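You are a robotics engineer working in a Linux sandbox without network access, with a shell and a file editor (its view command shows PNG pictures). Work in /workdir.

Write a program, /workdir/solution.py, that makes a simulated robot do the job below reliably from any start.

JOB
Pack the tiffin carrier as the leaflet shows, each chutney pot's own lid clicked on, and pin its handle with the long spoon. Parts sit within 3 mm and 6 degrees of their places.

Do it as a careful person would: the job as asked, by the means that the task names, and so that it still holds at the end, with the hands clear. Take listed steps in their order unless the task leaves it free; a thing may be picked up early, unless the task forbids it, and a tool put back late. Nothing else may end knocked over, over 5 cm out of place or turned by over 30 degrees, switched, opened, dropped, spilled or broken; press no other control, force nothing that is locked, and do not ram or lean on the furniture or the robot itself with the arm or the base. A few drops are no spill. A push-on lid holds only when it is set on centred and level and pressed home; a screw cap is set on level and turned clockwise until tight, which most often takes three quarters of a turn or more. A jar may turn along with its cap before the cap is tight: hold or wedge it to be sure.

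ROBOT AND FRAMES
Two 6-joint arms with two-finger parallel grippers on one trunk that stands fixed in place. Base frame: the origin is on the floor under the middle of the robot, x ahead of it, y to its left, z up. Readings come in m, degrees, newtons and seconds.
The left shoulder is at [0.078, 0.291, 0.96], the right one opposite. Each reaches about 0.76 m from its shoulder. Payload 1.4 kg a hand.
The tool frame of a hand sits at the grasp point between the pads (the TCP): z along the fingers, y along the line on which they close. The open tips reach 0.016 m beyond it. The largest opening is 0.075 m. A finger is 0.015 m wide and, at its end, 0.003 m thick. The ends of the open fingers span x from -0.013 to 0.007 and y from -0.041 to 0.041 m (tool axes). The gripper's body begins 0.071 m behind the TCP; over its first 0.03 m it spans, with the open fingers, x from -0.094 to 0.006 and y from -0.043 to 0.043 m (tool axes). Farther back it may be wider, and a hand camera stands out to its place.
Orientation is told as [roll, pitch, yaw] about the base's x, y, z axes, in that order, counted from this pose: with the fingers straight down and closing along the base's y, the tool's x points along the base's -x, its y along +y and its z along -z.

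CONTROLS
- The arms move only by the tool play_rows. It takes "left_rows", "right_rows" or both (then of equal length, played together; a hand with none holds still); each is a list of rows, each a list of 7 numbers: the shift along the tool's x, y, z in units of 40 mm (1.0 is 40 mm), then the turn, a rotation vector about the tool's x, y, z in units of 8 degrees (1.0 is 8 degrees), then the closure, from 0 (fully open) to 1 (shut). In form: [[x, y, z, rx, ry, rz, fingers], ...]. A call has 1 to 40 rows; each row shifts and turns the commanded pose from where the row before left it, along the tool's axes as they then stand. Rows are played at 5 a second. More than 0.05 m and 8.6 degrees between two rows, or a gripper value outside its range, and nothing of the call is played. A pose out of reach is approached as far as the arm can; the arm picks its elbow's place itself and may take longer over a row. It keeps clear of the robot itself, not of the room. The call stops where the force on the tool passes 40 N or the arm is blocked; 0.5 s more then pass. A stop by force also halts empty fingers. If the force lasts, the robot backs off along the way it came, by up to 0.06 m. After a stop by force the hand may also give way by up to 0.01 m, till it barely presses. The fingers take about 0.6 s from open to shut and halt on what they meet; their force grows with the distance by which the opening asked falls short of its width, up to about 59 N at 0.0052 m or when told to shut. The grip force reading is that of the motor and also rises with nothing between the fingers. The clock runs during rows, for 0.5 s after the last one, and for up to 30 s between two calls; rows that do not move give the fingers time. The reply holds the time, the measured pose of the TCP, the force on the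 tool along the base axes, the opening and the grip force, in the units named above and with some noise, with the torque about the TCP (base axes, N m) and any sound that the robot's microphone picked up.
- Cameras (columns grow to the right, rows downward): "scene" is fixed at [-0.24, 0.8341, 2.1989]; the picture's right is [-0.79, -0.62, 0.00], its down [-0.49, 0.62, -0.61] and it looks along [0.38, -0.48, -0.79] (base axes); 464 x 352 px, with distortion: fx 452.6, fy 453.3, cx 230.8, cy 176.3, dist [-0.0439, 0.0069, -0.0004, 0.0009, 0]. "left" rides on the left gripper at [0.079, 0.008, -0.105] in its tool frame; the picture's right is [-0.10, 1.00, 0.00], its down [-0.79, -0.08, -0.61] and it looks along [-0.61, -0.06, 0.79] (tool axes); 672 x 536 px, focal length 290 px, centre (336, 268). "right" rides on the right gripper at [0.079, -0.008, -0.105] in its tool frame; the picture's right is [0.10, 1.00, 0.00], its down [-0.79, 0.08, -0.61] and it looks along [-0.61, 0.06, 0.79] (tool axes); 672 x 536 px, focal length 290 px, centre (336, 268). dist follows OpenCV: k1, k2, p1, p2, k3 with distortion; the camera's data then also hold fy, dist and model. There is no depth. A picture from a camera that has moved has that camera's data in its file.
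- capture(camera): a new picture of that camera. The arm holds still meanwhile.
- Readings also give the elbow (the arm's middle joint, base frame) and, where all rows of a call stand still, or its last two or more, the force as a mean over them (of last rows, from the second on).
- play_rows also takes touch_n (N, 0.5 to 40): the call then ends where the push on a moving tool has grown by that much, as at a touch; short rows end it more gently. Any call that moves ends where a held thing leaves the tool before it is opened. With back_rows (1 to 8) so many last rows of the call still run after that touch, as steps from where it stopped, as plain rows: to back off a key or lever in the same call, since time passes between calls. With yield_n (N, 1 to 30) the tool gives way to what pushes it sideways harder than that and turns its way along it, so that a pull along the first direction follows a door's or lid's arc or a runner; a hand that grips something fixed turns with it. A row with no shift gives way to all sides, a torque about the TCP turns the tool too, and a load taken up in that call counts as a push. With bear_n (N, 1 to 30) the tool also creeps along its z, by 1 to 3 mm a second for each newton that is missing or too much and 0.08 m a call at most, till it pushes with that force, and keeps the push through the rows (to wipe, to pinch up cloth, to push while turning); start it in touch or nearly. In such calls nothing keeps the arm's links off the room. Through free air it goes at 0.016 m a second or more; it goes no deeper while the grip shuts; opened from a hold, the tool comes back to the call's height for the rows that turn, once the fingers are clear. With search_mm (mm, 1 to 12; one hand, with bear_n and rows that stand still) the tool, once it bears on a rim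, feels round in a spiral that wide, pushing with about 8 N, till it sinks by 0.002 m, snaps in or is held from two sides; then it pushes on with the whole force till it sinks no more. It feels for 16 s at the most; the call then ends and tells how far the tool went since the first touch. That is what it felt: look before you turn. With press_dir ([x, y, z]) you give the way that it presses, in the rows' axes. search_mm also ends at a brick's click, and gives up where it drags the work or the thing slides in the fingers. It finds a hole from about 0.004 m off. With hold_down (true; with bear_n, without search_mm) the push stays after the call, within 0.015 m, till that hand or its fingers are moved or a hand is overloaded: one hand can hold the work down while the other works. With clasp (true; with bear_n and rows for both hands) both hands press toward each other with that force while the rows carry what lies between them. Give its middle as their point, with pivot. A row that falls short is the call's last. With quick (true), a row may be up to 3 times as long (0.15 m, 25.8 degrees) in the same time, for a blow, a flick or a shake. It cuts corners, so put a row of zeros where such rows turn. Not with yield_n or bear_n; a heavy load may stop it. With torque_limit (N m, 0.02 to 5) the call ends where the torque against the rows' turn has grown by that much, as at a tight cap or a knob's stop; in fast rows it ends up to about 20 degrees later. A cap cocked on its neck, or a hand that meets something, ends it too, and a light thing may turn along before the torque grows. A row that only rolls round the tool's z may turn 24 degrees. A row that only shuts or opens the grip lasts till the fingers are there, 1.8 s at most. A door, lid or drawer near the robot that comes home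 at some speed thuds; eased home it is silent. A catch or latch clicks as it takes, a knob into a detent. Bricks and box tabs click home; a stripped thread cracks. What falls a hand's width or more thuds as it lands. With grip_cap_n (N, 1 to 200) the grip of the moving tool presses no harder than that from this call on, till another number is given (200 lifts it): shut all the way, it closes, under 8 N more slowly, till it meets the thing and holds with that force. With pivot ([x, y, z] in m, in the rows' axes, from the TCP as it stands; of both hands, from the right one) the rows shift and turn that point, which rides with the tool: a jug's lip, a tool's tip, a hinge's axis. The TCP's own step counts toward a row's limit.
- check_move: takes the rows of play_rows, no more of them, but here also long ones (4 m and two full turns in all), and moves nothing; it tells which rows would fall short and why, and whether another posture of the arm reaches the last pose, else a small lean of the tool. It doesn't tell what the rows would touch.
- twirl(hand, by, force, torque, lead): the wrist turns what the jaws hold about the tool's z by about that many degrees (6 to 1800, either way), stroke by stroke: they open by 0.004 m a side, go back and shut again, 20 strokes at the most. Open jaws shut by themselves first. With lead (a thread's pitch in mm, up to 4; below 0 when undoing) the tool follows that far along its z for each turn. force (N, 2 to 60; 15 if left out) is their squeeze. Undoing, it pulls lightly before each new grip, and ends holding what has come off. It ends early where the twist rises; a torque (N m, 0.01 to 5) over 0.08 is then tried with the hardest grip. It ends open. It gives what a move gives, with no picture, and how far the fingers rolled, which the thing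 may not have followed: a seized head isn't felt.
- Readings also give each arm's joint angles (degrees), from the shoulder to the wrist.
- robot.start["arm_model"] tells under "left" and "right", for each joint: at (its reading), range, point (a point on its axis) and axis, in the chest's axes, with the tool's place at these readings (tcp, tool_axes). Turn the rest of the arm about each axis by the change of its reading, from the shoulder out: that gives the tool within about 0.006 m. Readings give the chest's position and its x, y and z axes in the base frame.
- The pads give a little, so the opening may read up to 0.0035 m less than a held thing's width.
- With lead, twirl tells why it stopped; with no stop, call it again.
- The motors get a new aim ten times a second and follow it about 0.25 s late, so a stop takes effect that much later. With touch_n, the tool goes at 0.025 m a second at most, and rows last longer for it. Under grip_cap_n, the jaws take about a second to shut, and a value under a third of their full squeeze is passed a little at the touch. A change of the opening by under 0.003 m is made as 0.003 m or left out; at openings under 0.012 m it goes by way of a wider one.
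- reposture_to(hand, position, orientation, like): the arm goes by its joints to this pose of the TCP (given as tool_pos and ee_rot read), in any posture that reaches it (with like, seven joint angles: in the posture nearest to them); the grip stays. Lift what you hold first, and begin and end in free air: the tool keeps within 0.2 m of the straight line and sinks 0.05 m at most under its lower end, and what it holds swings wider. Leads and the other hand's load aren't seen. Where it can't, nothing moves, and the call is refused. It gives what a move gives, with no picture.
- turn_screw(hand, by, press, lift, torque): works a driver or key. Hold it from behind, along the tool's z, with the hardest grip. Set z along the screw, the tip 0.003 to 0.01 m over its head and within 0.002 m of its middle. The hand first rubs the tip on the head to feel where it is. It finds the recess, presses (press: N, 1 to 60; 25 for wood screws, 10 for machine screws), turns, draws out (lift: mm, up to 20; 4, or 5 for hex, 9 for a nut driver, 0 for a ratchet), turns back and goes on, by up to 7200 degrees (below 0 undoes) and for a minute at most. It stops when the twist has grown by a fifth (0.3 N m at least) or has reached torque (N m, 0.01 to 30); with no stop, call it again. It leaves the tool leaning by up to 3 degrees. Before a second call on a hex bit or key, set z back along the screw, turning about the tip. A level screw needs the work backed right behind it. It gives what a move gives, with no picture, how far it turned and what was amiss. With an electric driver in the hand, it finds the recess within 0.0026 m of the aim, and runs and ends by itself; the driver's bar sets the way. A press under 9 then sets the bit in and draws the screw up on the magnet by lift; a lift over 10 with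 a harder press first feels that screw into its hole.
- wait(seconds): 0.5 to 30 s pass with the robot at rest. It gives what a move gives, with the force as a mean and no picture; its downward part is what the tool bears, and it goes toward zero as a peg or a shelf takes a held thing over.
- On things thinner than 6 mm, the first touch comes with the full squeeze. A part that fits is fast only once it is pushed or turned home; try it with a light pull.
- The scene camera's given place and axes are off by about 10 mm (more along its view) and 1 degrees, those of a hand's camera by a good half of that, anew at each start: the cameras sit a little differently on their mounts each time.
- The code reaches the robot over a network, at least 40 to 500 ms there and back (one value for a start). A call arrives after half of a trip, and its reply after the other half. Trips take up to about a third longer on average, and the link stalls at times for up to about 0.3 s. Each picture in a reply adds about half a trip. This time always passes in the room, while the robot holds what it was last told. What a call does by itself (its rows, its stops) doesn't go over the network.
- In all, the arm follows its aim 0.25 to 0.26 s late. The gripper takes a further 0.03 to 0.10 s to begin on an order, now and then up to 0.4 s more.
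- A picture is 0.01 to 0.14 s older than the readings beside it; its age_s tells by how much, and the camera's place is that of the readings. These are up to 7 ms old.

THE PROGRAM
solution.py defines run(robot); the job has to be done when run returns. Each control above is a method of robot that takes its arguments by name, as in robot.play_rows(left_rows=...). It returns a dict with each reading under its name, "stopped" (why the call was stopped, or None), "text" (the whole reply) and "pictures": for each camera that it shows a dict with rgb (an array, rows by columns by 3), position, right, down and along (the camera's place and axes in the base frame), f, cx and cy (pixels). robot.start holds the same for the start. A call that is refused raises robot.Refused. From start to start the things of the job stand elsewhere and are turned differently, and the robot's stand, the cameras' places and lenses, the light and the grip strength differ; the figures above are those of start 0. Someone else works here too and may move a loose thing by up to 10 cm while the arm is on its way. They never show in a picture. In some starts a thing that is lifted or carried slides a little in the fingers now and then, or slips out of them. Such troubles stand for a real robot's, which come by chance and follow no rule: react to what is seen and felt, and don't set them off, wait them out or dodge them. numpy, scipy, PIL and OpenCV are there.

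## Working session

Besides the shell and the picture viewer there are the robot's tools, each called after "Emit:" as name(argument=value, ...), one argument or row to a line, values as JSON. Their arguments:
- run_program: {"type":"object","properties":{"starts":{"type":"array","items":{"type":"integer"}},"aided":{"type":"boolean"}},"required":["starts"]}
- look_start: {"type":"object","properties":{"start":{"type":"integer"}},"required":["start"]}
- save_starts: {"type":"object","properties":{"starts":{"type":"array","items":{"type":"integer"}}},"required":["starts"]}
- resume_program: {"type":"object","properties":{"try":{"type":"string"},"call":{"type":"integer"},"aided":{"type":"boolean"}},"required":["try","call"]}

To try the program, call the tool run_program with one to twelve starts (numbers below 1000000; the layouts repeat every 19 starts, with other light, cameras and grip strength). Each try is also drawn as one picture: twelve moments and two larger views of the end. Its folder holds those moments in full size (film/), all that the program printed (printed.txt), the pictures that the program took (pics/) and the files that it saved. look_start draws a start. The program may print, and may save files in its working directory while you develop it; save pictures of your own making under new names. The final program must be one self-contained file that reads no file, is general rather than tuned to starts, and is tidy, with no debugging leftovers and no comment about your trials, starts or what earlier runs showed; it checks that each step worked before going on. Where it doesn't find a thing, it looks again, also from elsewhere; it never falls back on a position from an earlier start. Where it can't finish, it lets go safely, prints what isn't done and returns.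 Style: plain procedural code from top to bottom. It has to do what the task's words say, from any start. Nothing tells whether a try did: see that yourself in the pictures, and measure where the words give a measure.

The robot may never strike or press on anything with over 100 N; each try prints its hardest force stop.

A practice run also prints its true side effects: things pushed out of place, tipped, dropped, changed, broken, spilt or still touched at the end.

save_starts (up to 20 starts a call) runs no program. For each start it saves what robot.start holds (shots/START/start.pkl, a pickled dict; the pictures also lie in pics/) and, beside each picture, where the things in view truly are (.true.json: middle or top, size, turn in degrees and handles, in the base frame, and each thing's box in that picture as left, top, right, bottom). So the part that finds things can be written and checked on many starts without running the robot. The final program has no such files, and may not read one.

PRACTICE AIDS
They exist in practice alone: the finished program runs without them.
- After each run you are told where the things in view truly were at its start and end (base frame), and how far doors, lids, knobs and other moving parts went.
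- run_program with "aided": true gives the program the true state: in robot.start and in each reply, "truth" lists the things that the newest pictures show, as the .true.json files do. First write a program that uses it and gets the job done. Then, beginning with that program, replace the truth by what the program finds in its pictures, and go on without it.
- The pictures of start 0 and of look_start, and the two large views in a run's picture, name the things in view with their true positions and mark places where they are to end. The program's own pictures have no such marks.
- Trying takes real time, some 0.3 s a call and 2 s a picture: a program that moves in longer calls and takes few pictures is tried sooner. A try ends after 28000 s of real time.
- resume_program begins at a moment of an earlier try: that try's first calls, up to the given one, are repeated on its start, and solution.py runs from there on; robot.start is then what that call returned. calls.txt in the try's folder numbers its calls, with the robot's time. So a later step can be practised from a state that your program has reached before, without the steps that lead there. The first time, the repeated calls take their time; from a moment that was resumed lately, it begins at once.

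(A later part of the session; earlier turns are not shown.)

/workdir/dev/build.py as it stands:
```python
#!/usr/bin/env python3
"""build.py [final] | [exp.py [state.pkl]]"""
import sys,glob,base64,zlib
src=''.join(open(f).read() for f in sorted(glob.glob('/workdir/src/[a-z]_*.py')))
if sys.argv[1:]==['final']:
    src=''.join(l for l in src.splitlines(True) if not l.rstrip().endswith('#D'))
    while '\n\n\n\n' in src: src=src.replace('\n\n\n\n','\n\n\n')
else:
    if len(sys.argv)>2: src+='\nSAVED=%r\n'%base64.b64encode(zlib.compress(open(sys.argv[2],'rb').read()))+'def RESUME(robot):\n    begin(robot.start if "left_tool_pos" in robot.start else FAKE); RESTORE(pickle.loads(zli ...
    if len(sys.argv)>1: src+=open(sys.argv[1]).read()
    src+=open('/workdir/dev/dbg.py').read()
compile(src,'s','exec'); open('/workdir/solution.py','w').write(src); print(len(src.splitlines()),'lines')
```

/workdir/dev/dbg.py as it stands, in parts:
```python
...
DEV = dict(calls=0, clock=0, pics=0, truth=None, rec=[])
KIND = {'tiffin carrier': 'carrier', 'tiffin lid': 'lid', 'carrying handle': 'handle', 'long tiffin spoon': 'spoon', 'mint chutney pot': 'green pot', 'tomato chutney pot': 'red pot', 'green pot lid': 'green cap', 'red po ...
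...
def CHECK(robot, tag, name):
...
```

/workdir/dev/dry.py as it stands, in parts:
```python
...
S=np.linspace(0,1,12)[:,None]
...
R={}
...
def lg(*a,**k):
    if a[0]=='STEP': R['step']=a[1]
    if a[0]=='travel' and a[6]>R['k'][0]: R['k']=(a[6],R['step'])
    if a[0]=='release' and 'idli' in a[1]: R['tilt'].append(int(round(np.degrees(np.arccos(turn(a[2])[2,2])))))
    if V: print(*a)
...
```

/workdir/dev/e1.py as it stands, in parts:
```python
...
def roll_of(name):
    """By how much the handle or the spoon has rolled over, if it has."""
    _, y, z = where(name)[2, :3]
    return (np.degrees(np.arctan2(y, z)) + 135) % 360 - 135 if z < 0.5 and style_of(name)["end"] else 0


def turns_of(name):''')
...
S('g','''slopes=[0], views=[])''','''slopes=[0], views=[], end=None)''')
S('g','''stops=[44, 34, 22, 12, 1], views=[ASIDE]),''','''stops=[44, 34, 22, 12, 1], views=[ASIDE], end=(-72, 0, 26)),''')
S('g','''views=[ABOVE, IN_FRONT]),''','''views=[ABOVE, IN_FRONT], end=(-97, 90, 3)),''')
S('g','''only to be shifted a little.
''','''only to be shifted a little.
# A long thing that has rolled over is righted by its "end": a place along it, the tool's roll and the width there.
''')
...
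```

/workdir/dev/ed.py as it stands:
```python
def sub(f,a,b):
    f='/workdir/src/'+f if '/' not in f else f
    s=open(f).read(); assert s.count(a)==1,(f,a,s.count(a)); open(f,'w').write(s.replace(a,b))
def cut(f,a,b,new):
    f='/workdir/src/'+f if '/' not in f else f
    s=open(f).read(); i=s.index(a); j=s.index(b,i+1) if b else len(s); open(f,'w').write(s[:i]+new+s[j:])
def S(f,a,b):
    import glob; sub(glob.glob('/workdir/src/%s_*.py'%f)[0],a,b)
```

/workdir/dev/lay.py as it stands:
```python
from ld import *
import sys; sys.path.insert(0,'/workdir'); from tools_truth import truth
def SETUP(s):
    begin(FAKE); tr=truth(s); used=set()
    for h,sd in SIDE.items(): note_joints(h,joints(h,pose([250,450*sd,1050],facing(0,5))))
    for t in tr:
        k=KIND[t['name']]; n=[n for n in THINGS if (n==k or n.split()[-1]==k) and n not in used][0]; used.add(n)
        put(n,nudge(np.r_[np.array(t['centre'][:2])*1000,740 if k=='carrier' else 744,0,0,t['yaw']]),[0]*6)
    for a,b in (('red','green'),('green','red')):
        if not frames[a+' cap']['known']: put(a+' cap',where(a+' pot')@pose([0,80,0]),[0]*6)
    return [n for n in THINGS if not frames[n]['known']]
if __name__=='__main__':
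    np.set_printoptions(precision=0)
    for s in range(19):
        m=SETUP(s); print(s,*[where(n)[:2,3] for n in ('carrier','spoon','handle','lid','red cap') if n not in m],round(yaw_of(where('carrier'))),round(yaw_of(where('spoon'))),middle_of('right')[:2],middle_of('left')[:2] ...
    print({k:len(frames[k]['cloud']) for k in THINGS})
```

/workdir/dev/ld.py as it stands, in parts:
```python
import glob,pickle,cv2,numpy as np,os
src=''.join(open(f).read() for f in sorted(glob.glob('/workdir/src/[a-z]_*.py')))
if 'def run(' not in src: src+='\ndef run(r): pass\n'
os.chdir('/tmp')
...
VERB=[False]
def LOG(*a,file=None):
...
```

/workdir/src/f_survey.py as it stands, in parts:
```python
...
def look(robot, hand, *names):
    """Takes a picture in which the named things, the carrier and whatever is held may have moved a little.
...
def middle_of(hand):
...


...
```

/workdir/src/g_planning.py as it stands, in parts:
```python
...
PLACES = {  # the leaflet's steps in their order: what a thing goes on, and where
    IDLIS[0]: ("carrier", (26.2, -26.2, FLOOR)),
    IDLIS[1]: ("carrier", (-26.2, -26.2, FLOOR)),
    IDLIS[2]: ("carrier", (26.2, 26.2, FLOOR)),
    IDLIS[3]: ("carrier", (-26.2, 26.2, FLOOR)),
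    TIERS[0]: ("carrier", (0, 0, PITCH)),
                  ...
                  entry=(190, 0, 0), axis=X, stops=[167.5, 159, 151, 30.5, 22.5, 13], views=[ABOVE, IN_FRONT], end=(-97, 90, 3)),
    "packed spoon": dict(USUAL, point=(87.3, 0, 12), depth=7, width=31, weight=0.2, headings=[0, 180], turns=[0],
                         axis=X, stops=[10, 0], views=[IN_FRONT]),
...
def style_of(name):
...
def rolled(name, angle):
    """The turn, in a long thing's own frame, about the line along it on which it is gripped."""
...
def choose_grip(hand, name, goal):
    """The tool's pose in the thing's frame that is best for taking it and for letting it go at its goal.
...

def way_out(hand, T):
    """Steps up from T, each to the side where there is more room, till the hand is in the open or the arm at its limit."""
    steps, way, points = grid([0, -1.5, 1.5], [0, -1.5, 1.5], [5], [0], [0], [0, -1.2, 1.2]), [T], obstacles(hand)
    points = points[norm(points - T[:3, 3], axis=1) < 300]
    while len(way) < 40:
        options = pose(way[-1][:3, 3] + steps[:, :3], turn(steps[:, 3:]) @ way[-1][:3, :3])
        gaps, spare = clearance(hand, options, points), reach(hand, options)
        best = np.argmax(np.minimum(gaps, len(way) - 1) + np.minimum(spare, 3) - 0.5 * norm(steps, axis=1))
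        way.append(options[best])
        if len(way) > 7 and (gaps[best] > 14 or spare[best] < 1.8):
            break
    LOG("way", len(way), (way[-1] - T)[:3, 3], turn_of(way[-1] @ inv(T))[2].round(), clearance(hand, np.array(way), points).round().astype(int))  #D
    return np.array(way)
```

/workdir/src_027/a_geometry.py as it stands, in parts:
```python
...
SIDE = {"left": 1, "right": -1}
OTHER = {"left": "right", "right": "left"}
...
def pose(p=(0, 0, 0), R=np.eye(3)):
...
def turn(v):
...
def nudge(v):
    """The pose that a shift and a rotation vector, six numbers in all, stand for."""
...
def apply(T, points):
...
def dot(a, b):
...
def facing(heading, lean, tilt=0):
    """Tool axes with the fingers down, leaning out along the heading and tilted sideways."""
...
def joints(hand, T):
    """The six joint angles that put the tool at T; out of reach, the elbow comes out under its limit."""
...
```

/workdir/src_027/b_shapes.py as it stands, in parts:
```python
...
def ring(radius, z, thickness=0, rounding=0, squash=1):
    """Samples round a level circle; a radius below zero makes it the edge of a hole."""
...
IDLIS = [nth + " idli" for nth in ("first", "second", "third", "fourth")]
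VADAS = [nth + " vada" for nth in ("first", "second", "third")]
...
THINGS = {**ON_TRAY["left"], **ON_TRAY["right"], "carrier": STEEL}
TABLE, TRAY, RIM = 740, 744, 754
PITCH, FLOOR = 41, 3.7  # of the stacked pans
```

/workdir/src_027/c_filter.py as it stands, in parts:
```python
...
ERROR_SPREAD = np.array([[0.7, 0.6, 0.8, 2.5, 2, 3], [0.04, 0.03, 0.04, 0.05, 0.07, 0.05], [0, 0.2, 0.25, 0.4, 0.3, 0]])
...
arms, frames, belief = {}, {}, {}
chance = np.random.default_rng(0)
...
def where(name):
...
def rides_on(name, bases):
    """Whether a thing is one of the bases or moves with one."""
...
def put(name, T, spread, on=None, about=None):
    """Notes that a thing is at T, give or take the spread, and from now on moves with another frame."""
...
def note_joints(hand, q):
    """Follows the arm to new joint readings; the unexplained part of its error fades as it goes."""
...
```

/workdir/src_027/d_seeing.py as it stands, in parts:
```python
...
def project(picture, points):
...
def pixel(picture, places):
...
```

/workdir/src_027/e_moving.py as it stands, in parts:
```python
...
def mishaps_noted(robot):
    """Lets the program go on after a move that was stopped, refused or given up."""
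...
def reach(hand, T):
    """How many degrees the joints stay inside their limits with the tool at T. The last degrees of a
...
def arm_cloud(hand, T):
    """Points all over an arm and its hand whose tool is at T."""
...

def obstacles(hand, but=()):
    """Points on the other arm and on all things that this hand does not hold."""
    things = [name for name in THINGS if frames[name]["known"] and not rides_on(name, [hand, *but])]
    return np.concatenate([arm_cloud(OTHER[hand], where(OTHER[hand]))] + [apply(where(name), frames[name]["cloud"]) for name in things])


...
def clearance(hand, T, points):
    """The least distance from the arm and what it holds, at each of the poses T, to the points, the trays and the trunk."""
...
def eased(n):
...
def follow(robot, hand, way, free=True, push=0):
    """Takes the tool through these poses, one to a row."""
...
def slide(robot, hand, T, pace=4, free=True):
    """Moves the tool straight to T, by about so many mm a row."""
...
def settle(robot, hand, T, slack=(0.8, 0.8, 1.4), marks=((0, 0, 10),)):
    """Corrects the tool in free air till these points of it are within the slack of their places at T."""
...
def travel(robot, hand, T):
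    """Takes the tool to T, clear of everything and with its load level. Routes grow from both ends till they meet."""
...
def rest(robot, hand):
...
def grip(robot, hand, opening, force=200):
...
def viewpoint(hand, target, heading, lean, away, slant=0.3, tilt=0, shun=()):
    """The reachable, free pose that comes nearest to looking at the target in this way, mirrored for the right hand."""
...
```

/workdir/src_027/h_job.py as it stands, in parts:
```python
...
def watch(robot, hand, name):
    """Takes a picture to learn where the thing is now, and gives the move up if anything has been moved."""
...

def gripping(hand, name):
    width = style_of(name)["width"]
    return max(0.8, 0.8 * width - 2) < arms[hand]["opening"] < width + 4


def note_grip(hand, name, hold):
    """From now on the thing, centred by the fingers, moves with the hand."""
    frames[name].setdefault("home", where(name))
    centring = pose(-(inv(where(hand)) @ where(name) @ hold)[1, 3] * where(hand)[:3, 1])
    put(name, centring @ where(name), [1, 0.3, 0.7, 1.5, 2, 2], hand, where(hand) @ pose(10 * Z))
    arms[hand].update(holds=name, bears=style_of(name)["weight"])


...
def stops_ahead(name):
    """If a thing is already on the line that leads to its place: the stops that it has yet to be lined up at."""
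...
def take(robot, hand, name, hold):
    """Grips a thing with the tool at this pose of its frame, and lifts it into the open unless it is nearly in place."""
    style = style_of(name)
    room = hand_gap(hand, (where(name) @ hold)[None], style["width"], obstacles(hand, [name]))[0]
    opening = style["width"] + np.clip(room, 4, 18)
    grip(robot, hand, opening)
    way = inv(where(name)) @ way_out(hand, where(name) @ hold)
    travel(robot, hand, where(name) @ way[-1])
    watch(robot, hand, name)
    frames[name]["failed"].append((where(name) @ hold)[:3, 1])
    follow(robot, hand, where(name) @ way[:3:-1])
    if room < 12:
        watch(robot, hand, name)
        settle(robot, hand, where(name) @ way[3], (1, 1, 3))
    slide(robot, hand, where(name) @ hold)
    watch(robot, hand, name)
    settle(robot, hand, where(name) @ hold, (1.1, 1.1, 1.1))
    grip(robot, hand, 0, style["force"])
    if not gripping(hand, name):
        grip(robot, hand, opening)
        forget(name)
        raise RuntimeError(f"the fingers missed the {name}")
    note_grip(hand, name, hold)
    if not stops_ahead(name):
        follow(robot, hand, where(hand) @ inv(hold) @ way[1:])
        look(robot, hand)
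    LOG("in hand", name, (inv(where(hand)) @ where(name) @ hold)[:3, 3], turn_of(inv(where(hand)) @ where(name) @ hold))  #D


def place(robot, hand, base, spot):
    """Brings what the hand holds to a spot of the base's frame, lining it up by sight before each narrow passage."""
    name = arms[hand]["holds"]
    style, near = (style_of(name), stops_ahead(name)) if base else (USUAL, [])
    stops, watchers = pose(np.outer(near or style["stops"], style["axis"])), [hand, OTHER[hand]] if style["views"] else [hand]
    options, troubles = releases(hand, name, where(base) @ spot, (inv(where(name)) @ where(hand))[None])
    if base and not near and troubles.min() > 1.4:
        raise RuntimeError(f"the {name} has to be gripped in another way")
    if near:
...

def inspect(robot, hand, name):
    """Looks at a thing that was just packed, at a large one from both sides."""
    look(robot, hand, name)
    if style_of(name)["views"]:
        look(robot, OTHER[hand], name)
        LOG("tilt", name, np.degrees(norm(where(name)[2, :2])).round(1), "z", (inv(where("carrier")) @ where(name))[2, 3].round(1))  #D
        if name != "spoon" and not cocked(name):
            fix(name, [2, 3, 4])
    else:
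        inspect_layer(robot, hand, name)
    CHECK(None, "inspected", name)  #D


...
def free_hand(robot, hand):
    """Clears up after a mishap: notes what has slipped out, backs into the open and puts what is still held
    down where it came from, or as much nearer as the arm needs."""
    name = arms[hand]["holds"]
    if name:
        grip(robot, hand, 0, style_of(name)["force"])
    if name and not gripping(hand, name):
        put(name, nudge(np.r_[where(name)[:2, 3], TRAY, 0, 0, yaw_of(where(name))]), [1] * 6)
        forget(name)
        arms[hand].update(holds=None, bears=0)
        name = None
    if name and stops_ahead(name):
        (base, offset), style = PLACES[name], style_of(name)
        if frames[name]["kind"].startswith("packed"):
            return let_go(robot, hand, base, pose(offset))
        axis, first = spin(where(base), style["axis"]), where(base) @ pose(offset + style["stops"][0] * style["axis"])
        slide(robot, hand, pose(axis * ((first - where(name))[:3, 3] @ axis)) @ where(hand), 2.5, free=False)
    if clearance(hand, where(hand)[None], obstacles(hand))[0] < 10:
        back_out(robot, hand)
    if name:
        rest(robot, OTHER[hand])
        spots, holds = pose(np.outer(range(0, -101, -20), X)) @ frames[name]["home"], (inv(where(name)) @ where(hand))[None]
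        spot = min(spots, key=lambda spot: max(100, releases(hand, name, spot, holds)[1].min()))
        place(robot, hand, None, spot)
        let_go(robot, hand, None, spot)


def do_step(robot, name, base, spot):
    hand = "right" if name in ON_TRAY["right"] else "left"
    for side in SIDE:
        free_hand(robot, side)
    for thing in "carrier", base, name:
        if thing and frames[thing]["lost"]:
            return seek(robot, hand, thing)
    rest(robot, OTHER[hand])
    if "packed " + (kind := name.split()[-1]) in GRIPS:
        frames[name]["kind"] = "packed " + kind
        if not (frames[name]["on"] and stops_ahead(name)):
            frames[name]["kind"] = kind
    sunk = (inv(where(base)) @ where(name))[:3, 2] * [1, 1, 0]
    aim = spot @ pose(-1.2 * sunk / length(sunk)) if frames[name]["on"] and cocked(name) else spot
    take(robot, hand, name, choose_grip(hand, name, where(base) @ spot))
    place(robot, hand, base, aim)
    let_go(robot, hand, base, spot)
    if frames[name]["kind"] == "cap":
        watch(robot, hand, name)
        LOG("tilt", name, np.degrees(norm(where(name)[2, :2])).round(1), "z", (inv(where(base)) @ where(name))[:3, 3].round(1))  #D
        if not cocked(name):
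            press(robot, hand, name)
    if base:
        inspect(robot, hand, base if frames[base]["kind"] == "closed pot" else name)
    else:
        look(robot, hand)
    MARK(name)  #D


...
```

```bash
cd /workdir/dev; cat > e2.py <<'E'
from ed import *
S('g','end=(-72, 0, 26)','end=(-69, 0, 26)')
S('g','end=(-97, 90, 3)','end=(-97, -90, 3)')
S('g',"the tool's roll and the width there","the tool's tilt and the width there")
S('g','''def way_out(hand, T):''','''def choose_meeting(name):
    """Where the right tool can hold a rolled thing so that the left one can take its end and right it, and the left one's hold."""
    (along, tilt, _), held = style_of(name)["end"], inv(where(name)) @ where("right")
    rolls, points = rolled(name, -roll_of(name) * np.linspace(0, 1, 5)), things_cloud([name])
    draws = chance.uniform([350, -350, 880, -110, -15, -45, 60], [540, 50, 1050, -20, 35, 45, 120], (20000, 7))
    turns = chance.choice(turns_of(name), len(draws))
    spots = pose(draws[:, :3], Rotation.from_euler("ZYX", draws[:, 3:6], degrees=True).as_matrix()) @ turns @ inv(rolls[-1])
    holds = turns @ pose([along, 0, style_of(name)["point"][2]], facing(0, draws[:, 6], tilt))
    ways = np.concatenate([spots[:, None] @ rolls @ holds[:, None] @ pose(back * Z) for back in (0, -50)], 1)
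    spare = np.minimum(reach("right", spots @ held), reach("left", ways).min(1))
    for k in np.argsort(-spare)[:np.sum(spare > 3)]:
        T = spots[k] @ held
        if min(clearance("right", T[None], points)[0], clearance("left", ways[k], np.r_[points, arm_cloud("right", T)]).min()) > 24:
            LOG("meeting", draws[k].round(), "spare %.0f" % spare[k], "of", np.sum(spare > 3), "turn", turns[k, 0, 0].round())  #D
            return T, holds[k]
    raise RuntimeError(f"the hands cannot meet to right the {name}")


def way_out(hand, T):''')
S('e','''def obstacles(hand, but=()):
    """Points on the other arm and on all things that this hand does not hold."""
    things = [name for name in THINGS if frames[name]["known"] and not rides_on(name, [hand, *but])]
    return np.concatenate([arm_cloud(OTHER[hand], where(OTHER[hand]))] + [apply(where(name), frames[name]["cloud"]) for name in things])
''','''def things_cloud(but):
    return np.concatenate([apply(where(name), frames[name]["cloud"]) for name in THINGS if frames[name]["known"] and not rides_on(name, but)]
                          + [np.zeros((0, 3))])


def obstacles(hand, but=()):
    """Points on the other arm and on all things that this hand does not hold."""
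    return np.r_[arm_cloud(OTHER[hand], where(OTHER[hand])), things_cloud([hand, *but])]
''')
S('h','''def gripping(hand, name):
    width = style_of(name)["width"]
    return''','''def gripping(hand, width):
    return''')
S('h','''    if not gripping(hand, name):
        grip(robot, hand, opening)''','''    if not gripping(hand, style["width"]):
        grip(robot, hand, opening)''')
S('h','if name and not gripping(hand, name):','if name and not gripping(hand, style_of(name)["width"]):')
S('h','''def place(robot, hand, base, spot):''','''def take_over(robot, hand, name, hold, width):
    """Grips what the other hand holds, with the tool at this pose of its frame; the other hand then opens."""
    for _ in range(3):
        for _ in range(2):
            look(robot, hand)
            settle(robot, hand, where(name) @ hold, (1, 1, 1))
        grip(robot, hand, 0)
        if gripping(hand, width):
            note_grip(hand, name, hold)
            arms[OTHER[hand]].update(holds=None, bears=0)
            return grip(robot, OTHER[hand], 55)
        grip(robot, hand, 55)
    raise RuntimeError(f"the {hand} hand cannot take the {name} over")


def set_right(robot, name):
    """The left hand takes the end of a rolled thing and turns it upright between the opened fingers of the right one."""
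    T, end = choose_meeting(name)
    rolls = rolled(name, -roll_of(name) * eased(50))
    hold = inv(where(name) @ rolls[-1]) @ where("right")
    travel(robot, "right", T)
    look(robot, "right")
    grip(robot, "left", 55)
    travel(robot, "left", where(name) @ end @ pose(-50 * Z))
    take_over(robot, "left", name, end, style_of(name)["end"][2])
    follow(robot, "left", where(name) @ rolls @ inv(where(name)) @ where("left"))
    look(robot, "left")
    take_over(robot, "right", name, hold, style_of(name)["width"])
    slide(robot, "left", where("left") @ pose(-50 * Z))
    rest(robot, "left")
    look(robot, "right")


def place(robot, hand, base, spot):''')
S('h','''def inspect(robot, hand, name):''','''def inspect_bowl(robot, hand):
    """Notes which side of the spoon is up. Its outline is alike either way, but the shading of its bowl,
    which is hollow side up when first seen, is reversed once it has landed upside down."""
    disc, shading = np.r_[ring(11, 0), ring(7, 0)][:, :3], []
    for heading in 20, -60:
        travel(robot, hand, viewpoint(hand, apply(where("spoon"), [BOWL])[0], heading, 5, 220))
        watch(robot, hand, "spoon")
        picture, points = arms[hand]["picture"], apply(where("spoon"), [BOWL]) + [disc, -disc]
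        light = picture["light"][pixel(picture, project(picture, apply(inv(where((hand, "camera"))), points)))]
        shading.extend(light[0] - light[1])
    LOG("MISHAP shading %.2f rms %.2f" % (np.corrcoef(frames["spoon"].get("shading", shading), shading)[0, 1], np.std(shading)), [t['tilt'] for t in DEV['truth'] or [] if 'spoon' in t['name']])  #D
    if np.dot(frames["spoon"].setdefault("shading", shading), shading) * where("spoon")[2, 2] < 0:
        put("spoon", where("spoon") @ rolled("spoon", 180), [1.5, 1, 1, 0.5, 0.5, 0.5])


def inspect(robot, hand, name):''')
S('b','''PITCH, FLOOR = 41, 3.7  # of the stacked pans
''','''PITCH, FLOOR = 41, 3.7  # of the stacked pans
BOWL = (87.3, 0, 12)  # in the spoon's frame
''')
S('g','point=(87.3, 0, 12)','point=BOWL')
S('h','''    take(robot, hand, name, choose_grip(hand, name, where(base) @ spot))
''','''    if frames[name]["kind"] == "spoon":
        inspect_bowl(robot, hand)
    take(robot, hand, name, choose_grip(hand, name, where(base) @ spot))
    if roll_of(name):
        set_right(robot, name)
''')
S('h','''frames[name].setdefault("home", where(name))''','''frames[name].setdefault(("home", not roll_of(name)), where(name))''')
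S('h','''        spots, holds = pose(np.outer(range(0, -101, -20), X)) @ frames[name]["home"], (inv(where(name)) @ where(hand))[None]
''','''        spots = pose(np.outer(range(0, -101, -20), X)) @ frames[name]["home", not roll_of(name)]
        holds = (inv(where(name)) @ where(hand))[None]
''')
E
python3 e2.py; cat > t47.py <<'E'
import sys; a=sys.argv[1:]; sys.argv[1:]=[]
from dry import *
M=[]
def lg2(*a,**k):
    lg(*a)
    if a[0] in('meeting','MISHAP'): M.append(' '.join(str(x) for x in a[1:]))
ld.LOG=lg2; ld.inspect_bowl=lambda *a: None
def gr2(r,h,op,force=200): arms[h]['opening']=op if op else style_of(R['step'])['width'] if h=='right' else style_of(R['step'])['end'][2]
ld.grip=gr2
for k in range(int(a[0]),int(a[1])):
    g=np.random.default_rng(k); t=time.time(); R.update(z={},x=0,d=(999,),k=(0,),v=[],rows=0,tilt=[]); M.clear()
    SETUP(k%19); C=nudge(np.r_[middle_of('right')[0]-88,np.clip(0,*((middle_of('right')+middle_of('left'))[1]/2+15+np.array([-25,25]))),740,0,0,-80]); put('carrier',C,[0]*6)
    name='handle' if k%3 else 'spoon'; R['step']=name
    for n,(b,o) in PLACES.items():
        if n==name: break
        put(n,where(b)@pose(o),[0]*6,b)
    for h in SIDE: belief['mean'][arms[h]['errors']][:6]=g.normal(size=6)*ERROR_SPREAD[0]*.8; belief['mean'][arms[h]['base']]=g.normal(size=3)*10; note_joints(h,joints(h,pose([330,350*SIDE[h],950],facing(0,5))))
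    p=where(name)[:3,3]
    if name=='handle': T=pose(p+[g.normal(-25,25),g.normal(10,30),17],turn((g.normal(-88,15))*Z)@turn(g.choice([-94,94])*X))@pose(-8*Z)
    else: T=pose(p+[abs(g.normal(0,25)),g.normal(10,30),g.choice([0,-9])],turn((g.normal(-88,10))*Z))@rolled(name,180)
    put(name,T,[0]*6)
    with mishaps_noted(Rb): do_step(Rb,name,'carrier',pose(PLACES[name][1]))
    print(k,name[:3],[int(v) for v in DEV['plan'][:3]],M,R['d'][:4],R['k'][0],R['z'],R['x'],'%.0fs'%(time.time()-t),flush=True)
E
python3 t47.py 0 14 > /tmp/a.txt & python3 t47.py 14 28 > /tmp/b.txt; wait; cat /tmp/a.txt /tmp/b.txt | sed 's/  */ /g;s/\. / /g'
```

```text
0 spo [0, -10, 0] ['[ 374 -138 926 -61 31 16 84.] spare 12 of 417 turn 1.0'] (131, 'right', 'fore', 'j4') 6 {'spo': 205} -32 2s
1 han [0, 10, -20] ['[360 -57 977 -24 11 36 116.] spare 5 of 1984 turn -1.0'] (154, 'left', 'link', 'cam') 27 {'han': 318} -50 12s
2 han [0, 25, 0] ['[495 40 989 -63 31 43 91.] spare 41 of 1533 turn -1.0'] (196, 'left', 'fing', 'link') 3 {'han': 253} -2 1s
3 spo [0, -10, 0] ['[ 368 -177 887 -47 28 23 90.] spare 15 of 435 turn 1.0'] (147, 'right', 'fore', 'j4') 5 {'spo': 167} -36 1s
4 han [0, 15, -15] ['[ 405 -7 1015 -67 34 14 98.] spare 49 of 2085 turn 1.0'] (152, 'right', 'link', 'fing') 0 {'han': 312} -52 1s
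5 han [0, 15, -10] ['[ 363 -184 913 -71 34 32 119.] spare 34 of 1408 turn -1.0'] (179, 'left', 'link', 'cam') 2 {'han': 211} -114 1s
6 spo [0, 0, 0] ['[ 385 -187 885 -40 21 21 81.] spare 19 of 885 turn 1.0'] (159, 'left', 'j4', 'fore') 7 {'spo': 167} -20 2s
7 han [0, 20, -10] ['[ 476 -234 1011 -96 -9 15 93.] spare 17 of 1785 turn 1.0'] (167, 'right', 'link', 'fing') 0 {'han': 344} 0 4s
8 han [0, 15, -10] ['[ 427 -181 1015 -65 21 39 117.] spare 31 of 2023 turn -1.0'] (153, 'left', 'link', 'cam') 4 {'han': 286} -48 2s
9 spo [180, 30, 0] ['[ 358 -30 1032 -75 19 2 72.] spare 15 of 186 turn 1.0'] (152, 'right', 'link', 'fing') 10 {'spo': 314} -6 3s
10 han [0, 20, -25] ['[397 13 937 -65 30 20 90.] spare 47 of 1936 turn 1.0'] (187, 'left', 'fing', 'link') 1 {'han': 229} -67 1s
11 han [0, 20, -20] ['[509 46 961 -53 29 45 81.] spare 47 of 1954 turn 1.0'] (189, 'left', 'fing', 'link') 1 {'han': 223} 0 1s
12 spo [180, 30, 0] ['[ 352 -11 1007 -71 16 8 77.] spare 9 of 124 turn 1.0'] (140, 'right', 'link', 'fing') 1 {'spo': 290} -54 3s
Mishap: the hands cannot meet to right the handle
13 han [0, 5, -35] ['the hands cannot meet to right the handle'] (999,) 0 {'han': 66} 0 16s
14 han [0, 15, 0] ['[361 -93 907 -52 20 10 96.] spare 11 of 1917 turn -1.0'] (127, 'left', 'fing', 'link') 3 {'han': 232} 0 9s
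15 spo [0, 0, 0] ['[ 377 -62 1016 -46 28 19 84.] spare 15 of 1075 turn 1.0'] (140, 'right', 'link', 'fing') 3 {'spo': 297} -3 3s
16 han [0, 10, -15] ['[ 359 -224 918 -37 28 36 117.] spare 8 of 1825 turn -1.0'] (163, 'left', 'fing', 'upper') 6 {'han': 251} -46 10s
Mishap: the hands cannot meet to right the handle
17 han [0, -5, -25] ['the hands cannot meet to right the handle'] (999,) 0 {} 0 14s
18 spo [180, 30, 0] ['[377 -54 997 -70 17 10 61.] spare 12 of 94 turn 1.0'] (160, 'right', 'fore', 'j4') 7 {'spo': 279} -29 2s
19 han [0, 15, -10] ['[ 391 -185 976 -41 29 44 119.] spare 24 of 1752 turn -1.0'] (136, 'left', 'cam', 'upper') 8 {'han': 239} -69 3s
20 han [0, 20, -20] ['[ 429 43 1032 -51 28 44 92.] spare 49 of 1754 turn 1.0'] (192, 'right', 'link', 'fing') 0 {'han': 295} -40 1s
21 spo [0, 0, 0] ['[ 396 -158 901 -38 15 15 81.] spare 21 of 741 turn 1.0'] (165, 'right', 'link', 'fing') 15 {'spo': 183} -7 2s
22 han [0, 15, -20] ['[ 395 -51 1043 -65 30 37 103.] spare 50 of 1919 turn 1.0'] (159, 'right', 'link', 'fing') 0 {'han': 315} -81 1s
23 han [0, 15, -10] ['[ 408 -246 918 -57 31 45 119.] spare 36 of 1648 turn -1.0'] (148, 'left', 'cam', 'upper') 4 {'han': 211} -62 1s
24 spo [0, 0, 0] ['[ 370 -230 926 -46 20 18 83.] spare 21 of 889 turn 1.0'] (172, 'left', 'j4', 'fore') 9 {'spo': 208} -35 1s
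25 han [0, 15, -5] ['[ 410 -217 957 -53 28 42 119.] spare 33 of 1914 turn -1.0'] (162, 'left', 'cam', 'upper') 1 {'han': 223} -59 2s
26 han [0, 20, -10] ['[ 353 -124 963 -79 23 -5 85.] spare 15 of 1603 turn 1.0'] (199, 'right', 'link', 'fing') 0 {'han': 274} -50 5s
27 spo [0, -10, 0] ['[ 359 -132 944 -49 15 18 71.] spare 15 of 398 turn 1.0'] (145, 'right', 'fore', 'j4') 7 {'spo': 226} -45 2s
```

```bash
cd /workdir/dev; cat > e3.py <<'E'
from ed import *
S('g','[350, -350, 880, -110, -15, -45, 60], [540, 50, 1050, -20, 35, 45, 120], (20000, 7)','[380, -300, 880, -100, 0, -15, 60], [540, 50, 1050, -20, 50, 50, 135], (20000, 7)')
S('g','for k in np.argsort(-spare)[:np.sum(spare > 3)]:','for k in np.argsort(-spare.clip(0, 15))[:np.sum(spare > 3)]:')
S('h','return grip(robot, OTHER[hand], 55)\n        grip(robot, hand, 55)','return grip(robot, OTHER[hand], 48)\n        grip(robot, hand, 48)')
S('h','grip(robot, "left", 55)','grip(robot, "left", 48)')
E
python3 e3.py; python3 t47.py 0 30 > /tmp/a.txt & python3 t47.py 30 60 > /tmp/b.txt; wait; cat /tmp/a.txt /tmp/b.txt | sed 's/  */ /g;s/\. / /g' > /tmp/c.txt; grep -c spare /tmp/c.txt; grep -A1 Mishap /tmp/c.txt; grep -o "spare [0-9]*" /tmp/c.txt | sort -k2 -n | head -3; awk '{print $NF}' /tmp/c.txt | sort -n | tail -3
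```

```text
58
Mishap: the hands cannot meet to right the handle
13 han [0, 5, -35] ['the hands cannot meet to right the handle'] (999,) 0 {'han': 66} 0 25s
--
Mishap: the hands cannot meet to right the handle
17 han [0, -5, -25] ['the hands cannot meet to right the handle'] (999,) 0 {} 0 23s
spare 3
spare 5
spare 6
23s
24s
25s
```

```bash
cd /workdir/dev; cat > e4.py <<'E'
from ed import *
S('h','''    grip(robot, "left", 48)
''','')
S('h','''    T, end = choose_meeting(name)
''','''    grip(robot, "left", 48)
    T, end = choose_meeting(name)
''')
S('g','.min()) > 24:','.min()) > 20:')
E
python3 e4.py; (python3 t47.py 13 14; python3 t47.py 1 2) & python3 t47.py 16 18; wait
cat > x5.py <<'E'


# experiment: handle tipped over, spoon dropped and turned over
DROP = {}
_place = place
def place(robot, hand, base, spot):
    name = arms[hand]['holds']
    if base and DROP.get(name) and not stops_ahead(name):
        how, shift, angle = DROP[name].pop(0)
        start = where(hand)
        if how == 'flip':
            put(name, where(name) @ rolled(name, 180), [1] * 6, hand); set_right(robot, name)
        about = pose(start[:3, 3])
        for share in 1, .7, .4, 0:
            T = pose(shift) @ about @ pose(R=turn(share * angle * where(name)[:3, 0] * (how == 'tip'))) @ inv(about) @ start
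            if reach(hand, T) > 1: break
        travel(robot, hand, T)
        LOG('MISHAP forced', how, name, (where(name)[:3, 3] - [0, 0, 740]).round())
        grip(robot, hand, style_of(name)['width'] + 40); CHECK(robot, 'dropped', name)
        LOG('MISHAP lies', [(t['centre'], t['tilt']) for t in DEV['truth'] if KIND.get(t['name'], '?') == name])
        raise RuntimeError('dropped')
    return _place(robot, hand, base, spot)
_run0 = run
def run(robot):
    g = np.random.default_rng(int(abs(sum(robot.start['left_tool_pos']) * 1e4 + robot.start['right_tool_pos'][1] * 1e6)))
    s = g.choice([-1, 1])
    DROP['handle'] = [('tip', [g.uniform(-70, -20), g.uniform(-30, 50), 20], s * 35), ('tip', [g.uniform(-30, 0), g.uniform(-30, 30), 20], -s * 35)]
    DROP['spoon'] = [('drop', [g.uniform(0, 35), g.uniform(-30, 30), 5], 0), ('flip', [g.uniform(0, 15), g.uniform(-30, 30), 5], 0)][::g.choice([-1, 1])]
    for name in [*IDLIS, *VADAS, 'red pot', 'green pot', 'red cap', 'green cap']:
        if name not in IDLIS + VADAS: PLACES.pop(name)
    _run0(robot)
_in_place = in_place
def in_place(name, base, spot, tries):
    return _in_place(name, base, spot, tries) or name in IDLIS + VADAS and frames[name]['on'] == 'carrier'
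def inspect_layer(*a): pass
E
python3 build.py x5.py
```

```text
13 han [0, 5, -35] ['[ 400.   16. 1044.  -55.   45.   10.   98.] spare 29 of 4324 turn 1.0'] (173, 'left', 'fing', 'link') 1 {'han': 339} -41 1s
16 han [0, 10, -15] ['[386.  32. 952. -64.  44.   4. 123.] spare 36 of 3066 turn 1.0'] (147, 'right', 'link', 'fing') 2 {'han': 253} -59 2s
1 han [0, 10, -20] ['[415.   7. 962. -65.  42.  11. 127.] spare 33 of 3275 turn 1.0'] (163, 'right', 'link', 'fing') 6 {'han': 258} -39 1s
Mishap: the hands cannot meet to right the handle
17 han [0, -5, -25] ['the hands cannot meet to right the handle'] (999,) 0 {} 0 22s
1702 lines
```

Emit:
run_program(
  starts=[118,119,120,121,122,123],
  aided=true,
)

```text
start 118: the program ran to its end; ended at 1253 s after 588 calls; force stops 0; side effects: none; picture: runs/029_start118/film.png
truly, at the start (base frame, m): tiffin carrier middle [0.531, 0.003, 0.826], turned -90.0 degrees; idli middle [0.441, -0.157, 0.753], turned -86.0 degrees; idli middle [0.446, -0.233, 0.753], turned -86.0 degrees; idli middle [0.452, -0.309, 0.753], turned -86.0 degrees; idli middle [0.457, -0.385, 0.753], turned -86.0 degrees; steel tier middle [0.418, 0.341, 0.767], turned -88.0 degrees; steel tier middle [0.584, 0.348, 0.767], turned -88.0 degrees; mint chutney pot middle [0.547, 0.228, 0.757], turned -88.0 degrees; tomato chutney pot middle [0.55, 0.152, 0.757], turned -88.0 degrees; vada middle [0.528, -0.17, 0.754], turned -86.0 degrees; vada middle [0.535, -0.265, 0.754], turned -86.0 degrees; vada middle [0.542, -0.36, 0.754], turned -86.0 degrees; tiffin lid middle [0.424, 0.185, 0.757], turned -88.0 degrees; carrying handle middle [0.627, -0.258, 0.777], turned -86.0 degrees; long tiffin spoon middle [0.382,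 -0.275, 0.754], turned -86.0 degrees; green pot lid middle [0.627, 0.231, 0.749], turned -88.0 degrees
truly, at the end (base frame, m): tiffin carrier middle [0.402, 0.003, 0.826], turned -80.0 degrees; steel tier middle [0.401, 0.004, 0.845], turned -124.0 degrees; steel tier middle [0.402, 0.004, 0.804], turned -125.0 degrees; mint chutney pot middle [0.547, 0.228, 0.757], turned -88.0 degrees; tomato chutney pot middle [0.55, 0.152, 0.757], turned -88.0 degrees; tiffin lid middle [0.402, 0.003, 0.876], turned -111.0 degrees; carrying handle middle [0.402, 0.004, 0.905], turned -80.0 degrees; long tiffin spoon middle [0.405, -0.015, 0.897], turned -80.0 degrees; green pot lid middle [0.627, 0.231, 0.749], turned -88.0 degrees; red pot lid middle [0.63, 0.155, 0.749], turned -88.0 degrees; brown tray middle [0.505, 0.267, 0.747], turned -88.0 degrees; purple tray middle [0.517, -0.266, 0.747], turned -86.0 degrees; dishcloth middle [0.556, -0.597, 0.759], its own corners [[0.514, -0.574, 0.741], [0.511, -0.653, 0.747], [0.653, -0.644, 0.742], [0.7, -0.522, 0.741]], 27% lying open
Mishap: dropped
Mishap: dropped
Mishap: dropped
Mishap: dropped
The carrier is packed and pinned.
real 1429 cpu 134 pics 194

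start 119: the program ran to its end; ended at 984 s after 427 calls; force stops 0; side effects: none; picture: runs/029_start119/film.png
truly, at the start (base frame, m): tiffin carrier middle [0.563, 0.006, 0.826], turned -85.0 degrees; idli middle [0.452, -0.166, 0.753], turned -90.0 degrees; idli middle [0.452, -0.242, 0.753], turned -90.0 degrees; idli middle [0.452, -0.318, 0.753], turned -90.0 degrees; idli middle [0.452, -0.394, 0.753], turned -90.0 degrees; steel tier middle [0.434, 0.37, 0.767], turned -92.0 degrees; steel tier middle [0.6, 0.365, 0.767], turned -92.0 degrees; mint chutney pot middle [0.554, 0.248, 0.757], turned -92.0 degrees; tomato chutney pot middle [0.552, 0.172, 0.757], turned -92.0 degrees; vada middle [0.538, -0.185, 0.754], turned -90.0 degrees; vada middle [0.538, -0.28, 0.754], turned -90.0 degrees; vada middle [0.538, -0.375, 0.754], turned -90.0 degrees; tiffin lid middle [0.429, 0.214, 0.757], turned -92.0 degrees; carrying handle middle [0.63, -0.28, 0.777], turned -90.0 degrees; long tiffin spoon middle [0.385, -0.279, 0.754], turned -90.0 degrees; green pot lid middle [0.634, 0.246, 0.749], turned -92.0 degrees
truly, at the end (base frame, m): tiffin carrier middle [0.401, 0.003, 0.826], turned -79.0 degrees; steel tier middle [0.401, 0.003, 0.804], turned 152.0 degrees; steel tier middle [0.401, 0.004, 0.845], turned -105.0 degrees; mint chutney pot middle [0.554, 0.248, 0.757], turned -92.0 degrees; tomato chutney pot middle [0.552, 0.172, 0.757], turned -92.0 degrees; tiffin lid middle [0.401, 0.003, 0.876], turned -118.0 degrees; carrying handle middle [0.619, -0.231, 0.76], turned -87.0 degrees; long tiffin spoon middle [0.385, -0.279, 0.754], turned -90.0 degrees; green pot lid middle [0.634, 0.246, 0.749], turned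 -92.0 degrees; red pot lid middle [0.632, 0.17, 0.749], turned -92.0 degrees; purple tray middle [0.52, -0.28, 0.747], turned -90.0 degrees; brown tray middle [0.515, 0.29, 0.747], turned -92.0 degrees; dishcloth middle [0.556, -0.596, 0.759], its own corners [[0.515, -0.574, 0.741], [0.511, -0.653, 0.747], [0.653, -0.644, 0.742], [0.7, -0.521, 0.741]], 27% lying open
Mishap: stopped in row 1 (right hand): the held thing left the tool; the commanded pose is now the measured one
Mishap: stopped in row 7 (left hand): the held thing left the tool; the commanded pose is now the measured one
Mishap: dropped
Mishap: something is in the right hand's way
Mishap: something is in the right hand's way
Mishap: something is in the right hand's way
Mishap: something is in the right hand's way
Not in place: handle, spoon
real 1014 cpu 90 pics 135

start 120: the program ran to its end; ended at 1331 s after 588 calls; force stops 0; side effects: none; picture: runs/029_start120/film.png
truly, at the start (base frame, m): tiffin carrier middle [0.554, 0.0, 0.826], turned -110.0 degrees; idli middle [0.45, -0.165, 0.753], turned -89.0 degrees; idli middle [0.451, -0.241, 0.753], turned -89.0 degrees; idli middle [0.453, -0.317, 0.753], turned -89.0 degrees; idli middle [0.454, -0.393, 0.753], turned -89.0 degrees; steel tier middle [0.426, 0.363, 0.767], turned -88.0 degrees; steel tier middle [0.592, 0.37, 0.767], turned -88.0 degrees; mint chutney pot middle [0.555, 0.25, 0.757], turned -88.0 degrees; tomato chutney pot middle [0.558, 0.174, 0.757], turned -88.0 degrees; vada middle [0.536, -0.183, 0.754], turned -89.0 degrees; vada middle [0.538, -0.278, 0.754], turned -89.0 degrees; vada middle [0.54, -0.373, 0.754], turned -89.0 degrees; tiffin lid middle [0.432, 0.207, 0.757],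 turned -88.0 degrees; carrying handle middle [0.63, -0.276, 0.777], turned -89.0 degrees; long tiffin spoon middle [0.385, -0.279, 0.754], turned -89.0 degrees; green pot lid middle [0.635, 0.254, 0.749], turned -88.0 degrees
truly, at the end (base frame, m): tiffin carrier middle [0.4, 0.001, 0.826], turned -79.0 degrees; steel tier middle [0.4, 0.001, 0.845], turned -132.0 degrees; steel tier middle [0.401, 0.001, 0.804], turned -129.0 degrees; mint chutney pot middle [0.555, 0.25, 0.757], turned -88.0 degrees; tomato chutney pot middle [0.558, 0.174, 0.757], turned -88.0 degrees; tiffin lid middle [0.401, 0.001, 0.876], turned -115.0 degrees; carrying handle middle [0.4, 0.002, 0.905], turned -80.0 degrees; long tiffin spoon middle [0.404, -0.028, 0.897], turned -80.0 degrees; green pot lid middle [0.635, 0.254, 0.749], turned -88.0 degrees; red pot lid middle [0.638, 0.178, 0.749], turned -88.0 degrees; brown tray middle [0.513, 0.289, 0.747], turned -88.0 degrees; purple tray middle [0.52, -0.278, 0.747], turned -89.0 degrees; dishcloth middle [0.556, -0.597, 0.759], its own corners [[0.514, -0.574, 0.741], [0.511, -0.653, 0.747], [0.653, -0.644, 0.742], [0.7, -0.522, 0.741]], 27% lying open
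Mishap: dropped
Mishap: dropped
Mishap: dropped
Mishap: something is in the right hand's way
Mishap: dropped
Not in place: spoon
real 1484 cpu 134 pics 191

start 121: the program ran to its end; ended at 1333 s after 655 calls; force stops 0; side effects: none; picture: runs/029_start121/film.png
truly, at the start (base frame, m): tiffin carrier middle [0.538, 0.052, 0.826], turned -94.0 degrees; idli middle [0.443, -0.109, 0.753], turned -86.0 degrees; idli middle [0.448, -0.184, 0.753], turned -86.0 degrees; idli middle [0.453, -0.26, 0.753], turned -86.0 degrees; idli middle [0.458, -0.336, 0.753], turned -86.0 degrees; steel tier middle [0.426, 0.418, 0.767], turned -93.0 degrees; steel tier middle [0.592, 0.409, 0.767], turned -93.0 degrees; mint chutney pot middle [0.544, 0.293, 0.757], turned -93.0 degrees; tomato chutney pot middle [0.539, 0.217, 0.757], turned -93.0 degrees; vada middle [0.53, -0.122, 0.754], turned -86.0 degrees; vada middle [0.536, -0.217, 0.754], turned -86.0 degrees; vada middle [0.542, -0.312, 0.754], turned -86.0 degrees; tiffin lid middle [0.418, 0.262, 0.757], turned -93.0 degrees; carrying handle middle [0.628, -0.211, 0.777], turned -86.0 degrees; long tiffin spoon middle [0.384, -0.225, 0.754], turned -86.0 degrees; green pot lid middle [0.623, 0.289, 0.749], turned -93.0 degrees
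truly, at the end (base frame, m): tiffin carrier middle [0.41, 0.035, 0.826], turned -81.0 degrees; steel tier middle [0.411, 0.035, 0.804], turned 142.0 degrees; steel tier middle [0.411, 0.033, 0.845], turned -113.0 degrees; tiffin lid middle [0.411, 0.034, 0.876], turned -125.0 degrees; carrying handle middle [0.411, 0.035, 0.905], turned 99.0 degrees; long tiffin spoon middle [0.382, -0.139, 0.754], turned -51.0 degrees; green pot lid middle [0.623, 0.289, 0.749], turned -93.0 degrees; red pot lid middle [0.619, 0.213, 0.749], turned -93.0 degrees; brown tray middle [0.506, 0.335, 0.747], turned -93.0 degrees; purple tray middle [0.519, -0.218, 0.747], turned -86.0 degrees; dishcloth middle [0.556, -0.546, 0.759], its own corners [[0.515, -0.524, 0.741], [0.511, -0.603, 0.747], [0.653, -0.594, 0.742], [0.7, -0.471, 0.741]], 27% lying open
Mishap: dropped
Mishap: dropped
Mishap: dropped
Mishap: the fingers missed the spoon
Mishap: dropped
Not in place: spoon
real 1680 cpu 188 pics 204

start 122: the program ran to its end; ended at 2332 s after 659 calls; force stops 0; side effects: none; picture: runs/029_start122/film.png
truly, at the start (base frame, m): tiffin carrier middle [0.516, 0.049, 0.826], turned -91.0 degrees; idli middle [0.444, -0.1, 0.753], turned -87.0 degrees; idli middle [0.447, -0.175, 0.753], turned -87.0 degrees; idli middle [0.451, -0.251, 0.753], turned -87.0 degrees; idli middle [0.454, -0.327, 0.753], turned -87.0 degrees; steel tier middle [0.422, 0.42, 0.767], turned -87.0 degrees; steel tier middle [0.588, 0.429, 0.767], turned -87.0 degrees; mint chutney pot middle [0.552, 0.309, 0.757], turned -87.0 degrees; tomato chutney pot middle [0.556, 0.233, 0.757], turned -87.0 degrees; vada middle [0.531, -0.115, 0.754], turned -87.0 degrees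; vada middle [0.535, -0.209, 0.754], turned -87.0 degrees; vada middle [0.54, -0.304, 0.754], turned -87.0 degrees; tiffin lid middle [0.43, 0.264, 0.757], turned -87.0 degrees; carrying handle middle [0.627, -0.205, 0.777], turned -87.0 degrees; long tiffin spoon middle [0.382, -0.215, 0.754], turned -87.0 degrees; green pot lid middle [0.632, 0.313, 0.749], turned -87.0 degrees
truly, at the end (base frame, m): tiffin carrier middle [0.396, 0.041, 0.826], turned -79.0 degrees; steel tier middle [0.396, 0.041, 0.804], turned 140.0 degrees; steel tier middle [0.396, 0.042, 0.845], turned -111.0 degrees; mint chutney pot middle [0.552, 0.309, 0.757], turned -87.0 degrees; tomato chutney pot middle [0.556, 0.233, 0.757], turned -87.0 degrees; tiffin lid middle [0.396, 0.042, 0.876], turned -124.0 degrees; carrying handle middle [0.732, -0.026, 0.773], turned -85.0 degrees; long tiffin spoon middle [0.382, -0.215, 0.754], turned -87.0 degrees; green pot lid middle [0.632, 0.313, 0.749], turned -87.0 degrees; red pot lid middle [0.636, 0.237, 0.749], turned -87.0 degrees; brown tray middle [0.51, 0.346, 0.747], turned -87.0 degrees; purple tray middle [0.517, -0.21, 0.747], turned -87.0 degrees; dishcloth middle [0.556, -0.546, 0.759], its own corners [[0.515, -0.524, 0.741], [0.511, -0.603, 0.747], [0.653, -0.594, 0.742], [0.7, -0.471, 0.741]], 27% lying open
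Mishap: dropped
Mishap: dropped
Mishap: the handle cannot be found
Mishap: the handle cannot be found
Mishap: the handle cannot be found
Not in place: handle, spoon
real 2803 cpu 875 pics 249

start 123: the program ran to its end; ended at 1344 s after 641 calls; force stops 0; side effects: none; picture: runs/029_start123/film.png
truly, at the start (base frame, m): tiffin carrier middle [0.507, 0.107, 0.826], turned -114.0 degrees; idli middle [0.4, -0.078, 0.753], turned -88.0 degrees; idli middle [0.402, -0.154, 0.753], turned -88.0 degrees; idli middle [0.404, -0.23, 0.753], turned -88.0 degrees; idli middle [0.406, -0.306, 0.753], turned -88.0 degrees; steel tier middle [0.387, 0.477, 0.767], turned -91.0 degrees; steel tier middle [0.553, 0.474, 0.767], turned -91.0 degrees; mint chutney pot middle [0.509, 0.357, 0.757], turned -91.0 degrees; tomato chutney pot middle [0.507, 0.281, 0.757], turned -91.0 degrees; vada middle [0.486, -0.094, 0.754], turned -88.0 degrees; vada middle [0.489, -0.189, 0.754], turned -88.0 degrees; vada middle [0.492, -0.284, 0.754], turned -88.0 degrees; tiffin lid middle [0.384, 0.321, 0.757], turned -91.0 degrees; carrying handle middle [0.581, -0.187, 0.777], turned -88.0 degrees; long tiffin spoon middle [0.336, -0.193, 0.754], turned -88.0 degrees; green pot lid middle [0.589, 0.356, 0.749], turned -91.0 degrees
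truly, at the end (base frame, m): tiffin carrier middle [0.357, 0.079, 0.826], turned -81.0 degrees; steel tier middle [0.356, 0.081, 0.845], turned 161.0 degrees; steel tier middle [0.356, 0.079, 0.804], turned -156.0 degrees; mint chutney pot middle [0.509, 0.357, 0.757], turned -91.0 degrees; tomato chutney pot middle [0.507, 0.281, 0.757], turned -91.0 degrees; tiffin lid middle [0.357, 0.079, 0.876], turned -127.0 degrees; carrying handle middle [0.357, 0.079, 0.905], turned 100.0 degrees; long tiffin spoon middle [0.362, 0.049, 0.897], turned -80.0 degrees; green pot lid middle [0.589, 0.356, 0.749], turned -91.0 degrees; red pot lid middle [0.587, 0.28, 0.749], turned -91.0 degrees; brown tray middle [0.469, 0.398, 0.747], turned -91.0 degrees; purple tray middle [0.471, -0.19, 0.747], turned -88.0 degrees; dishcloth middle [0.506, -0.497, 0.759], its own corners [[0.464, -0.474, 0.741], [0.461, -0.553, 0.747], [0.603, -0.544, 0.742], [0.65, -0.422, 0.741]], 27% lying open
Mishap: dropped
Mishap: dropped
Mishap: dropped
Mishap: something is in the right hand's way
Mishap: dropped
Not in place: spoon
real 1500 cpu 132 pics 198
```

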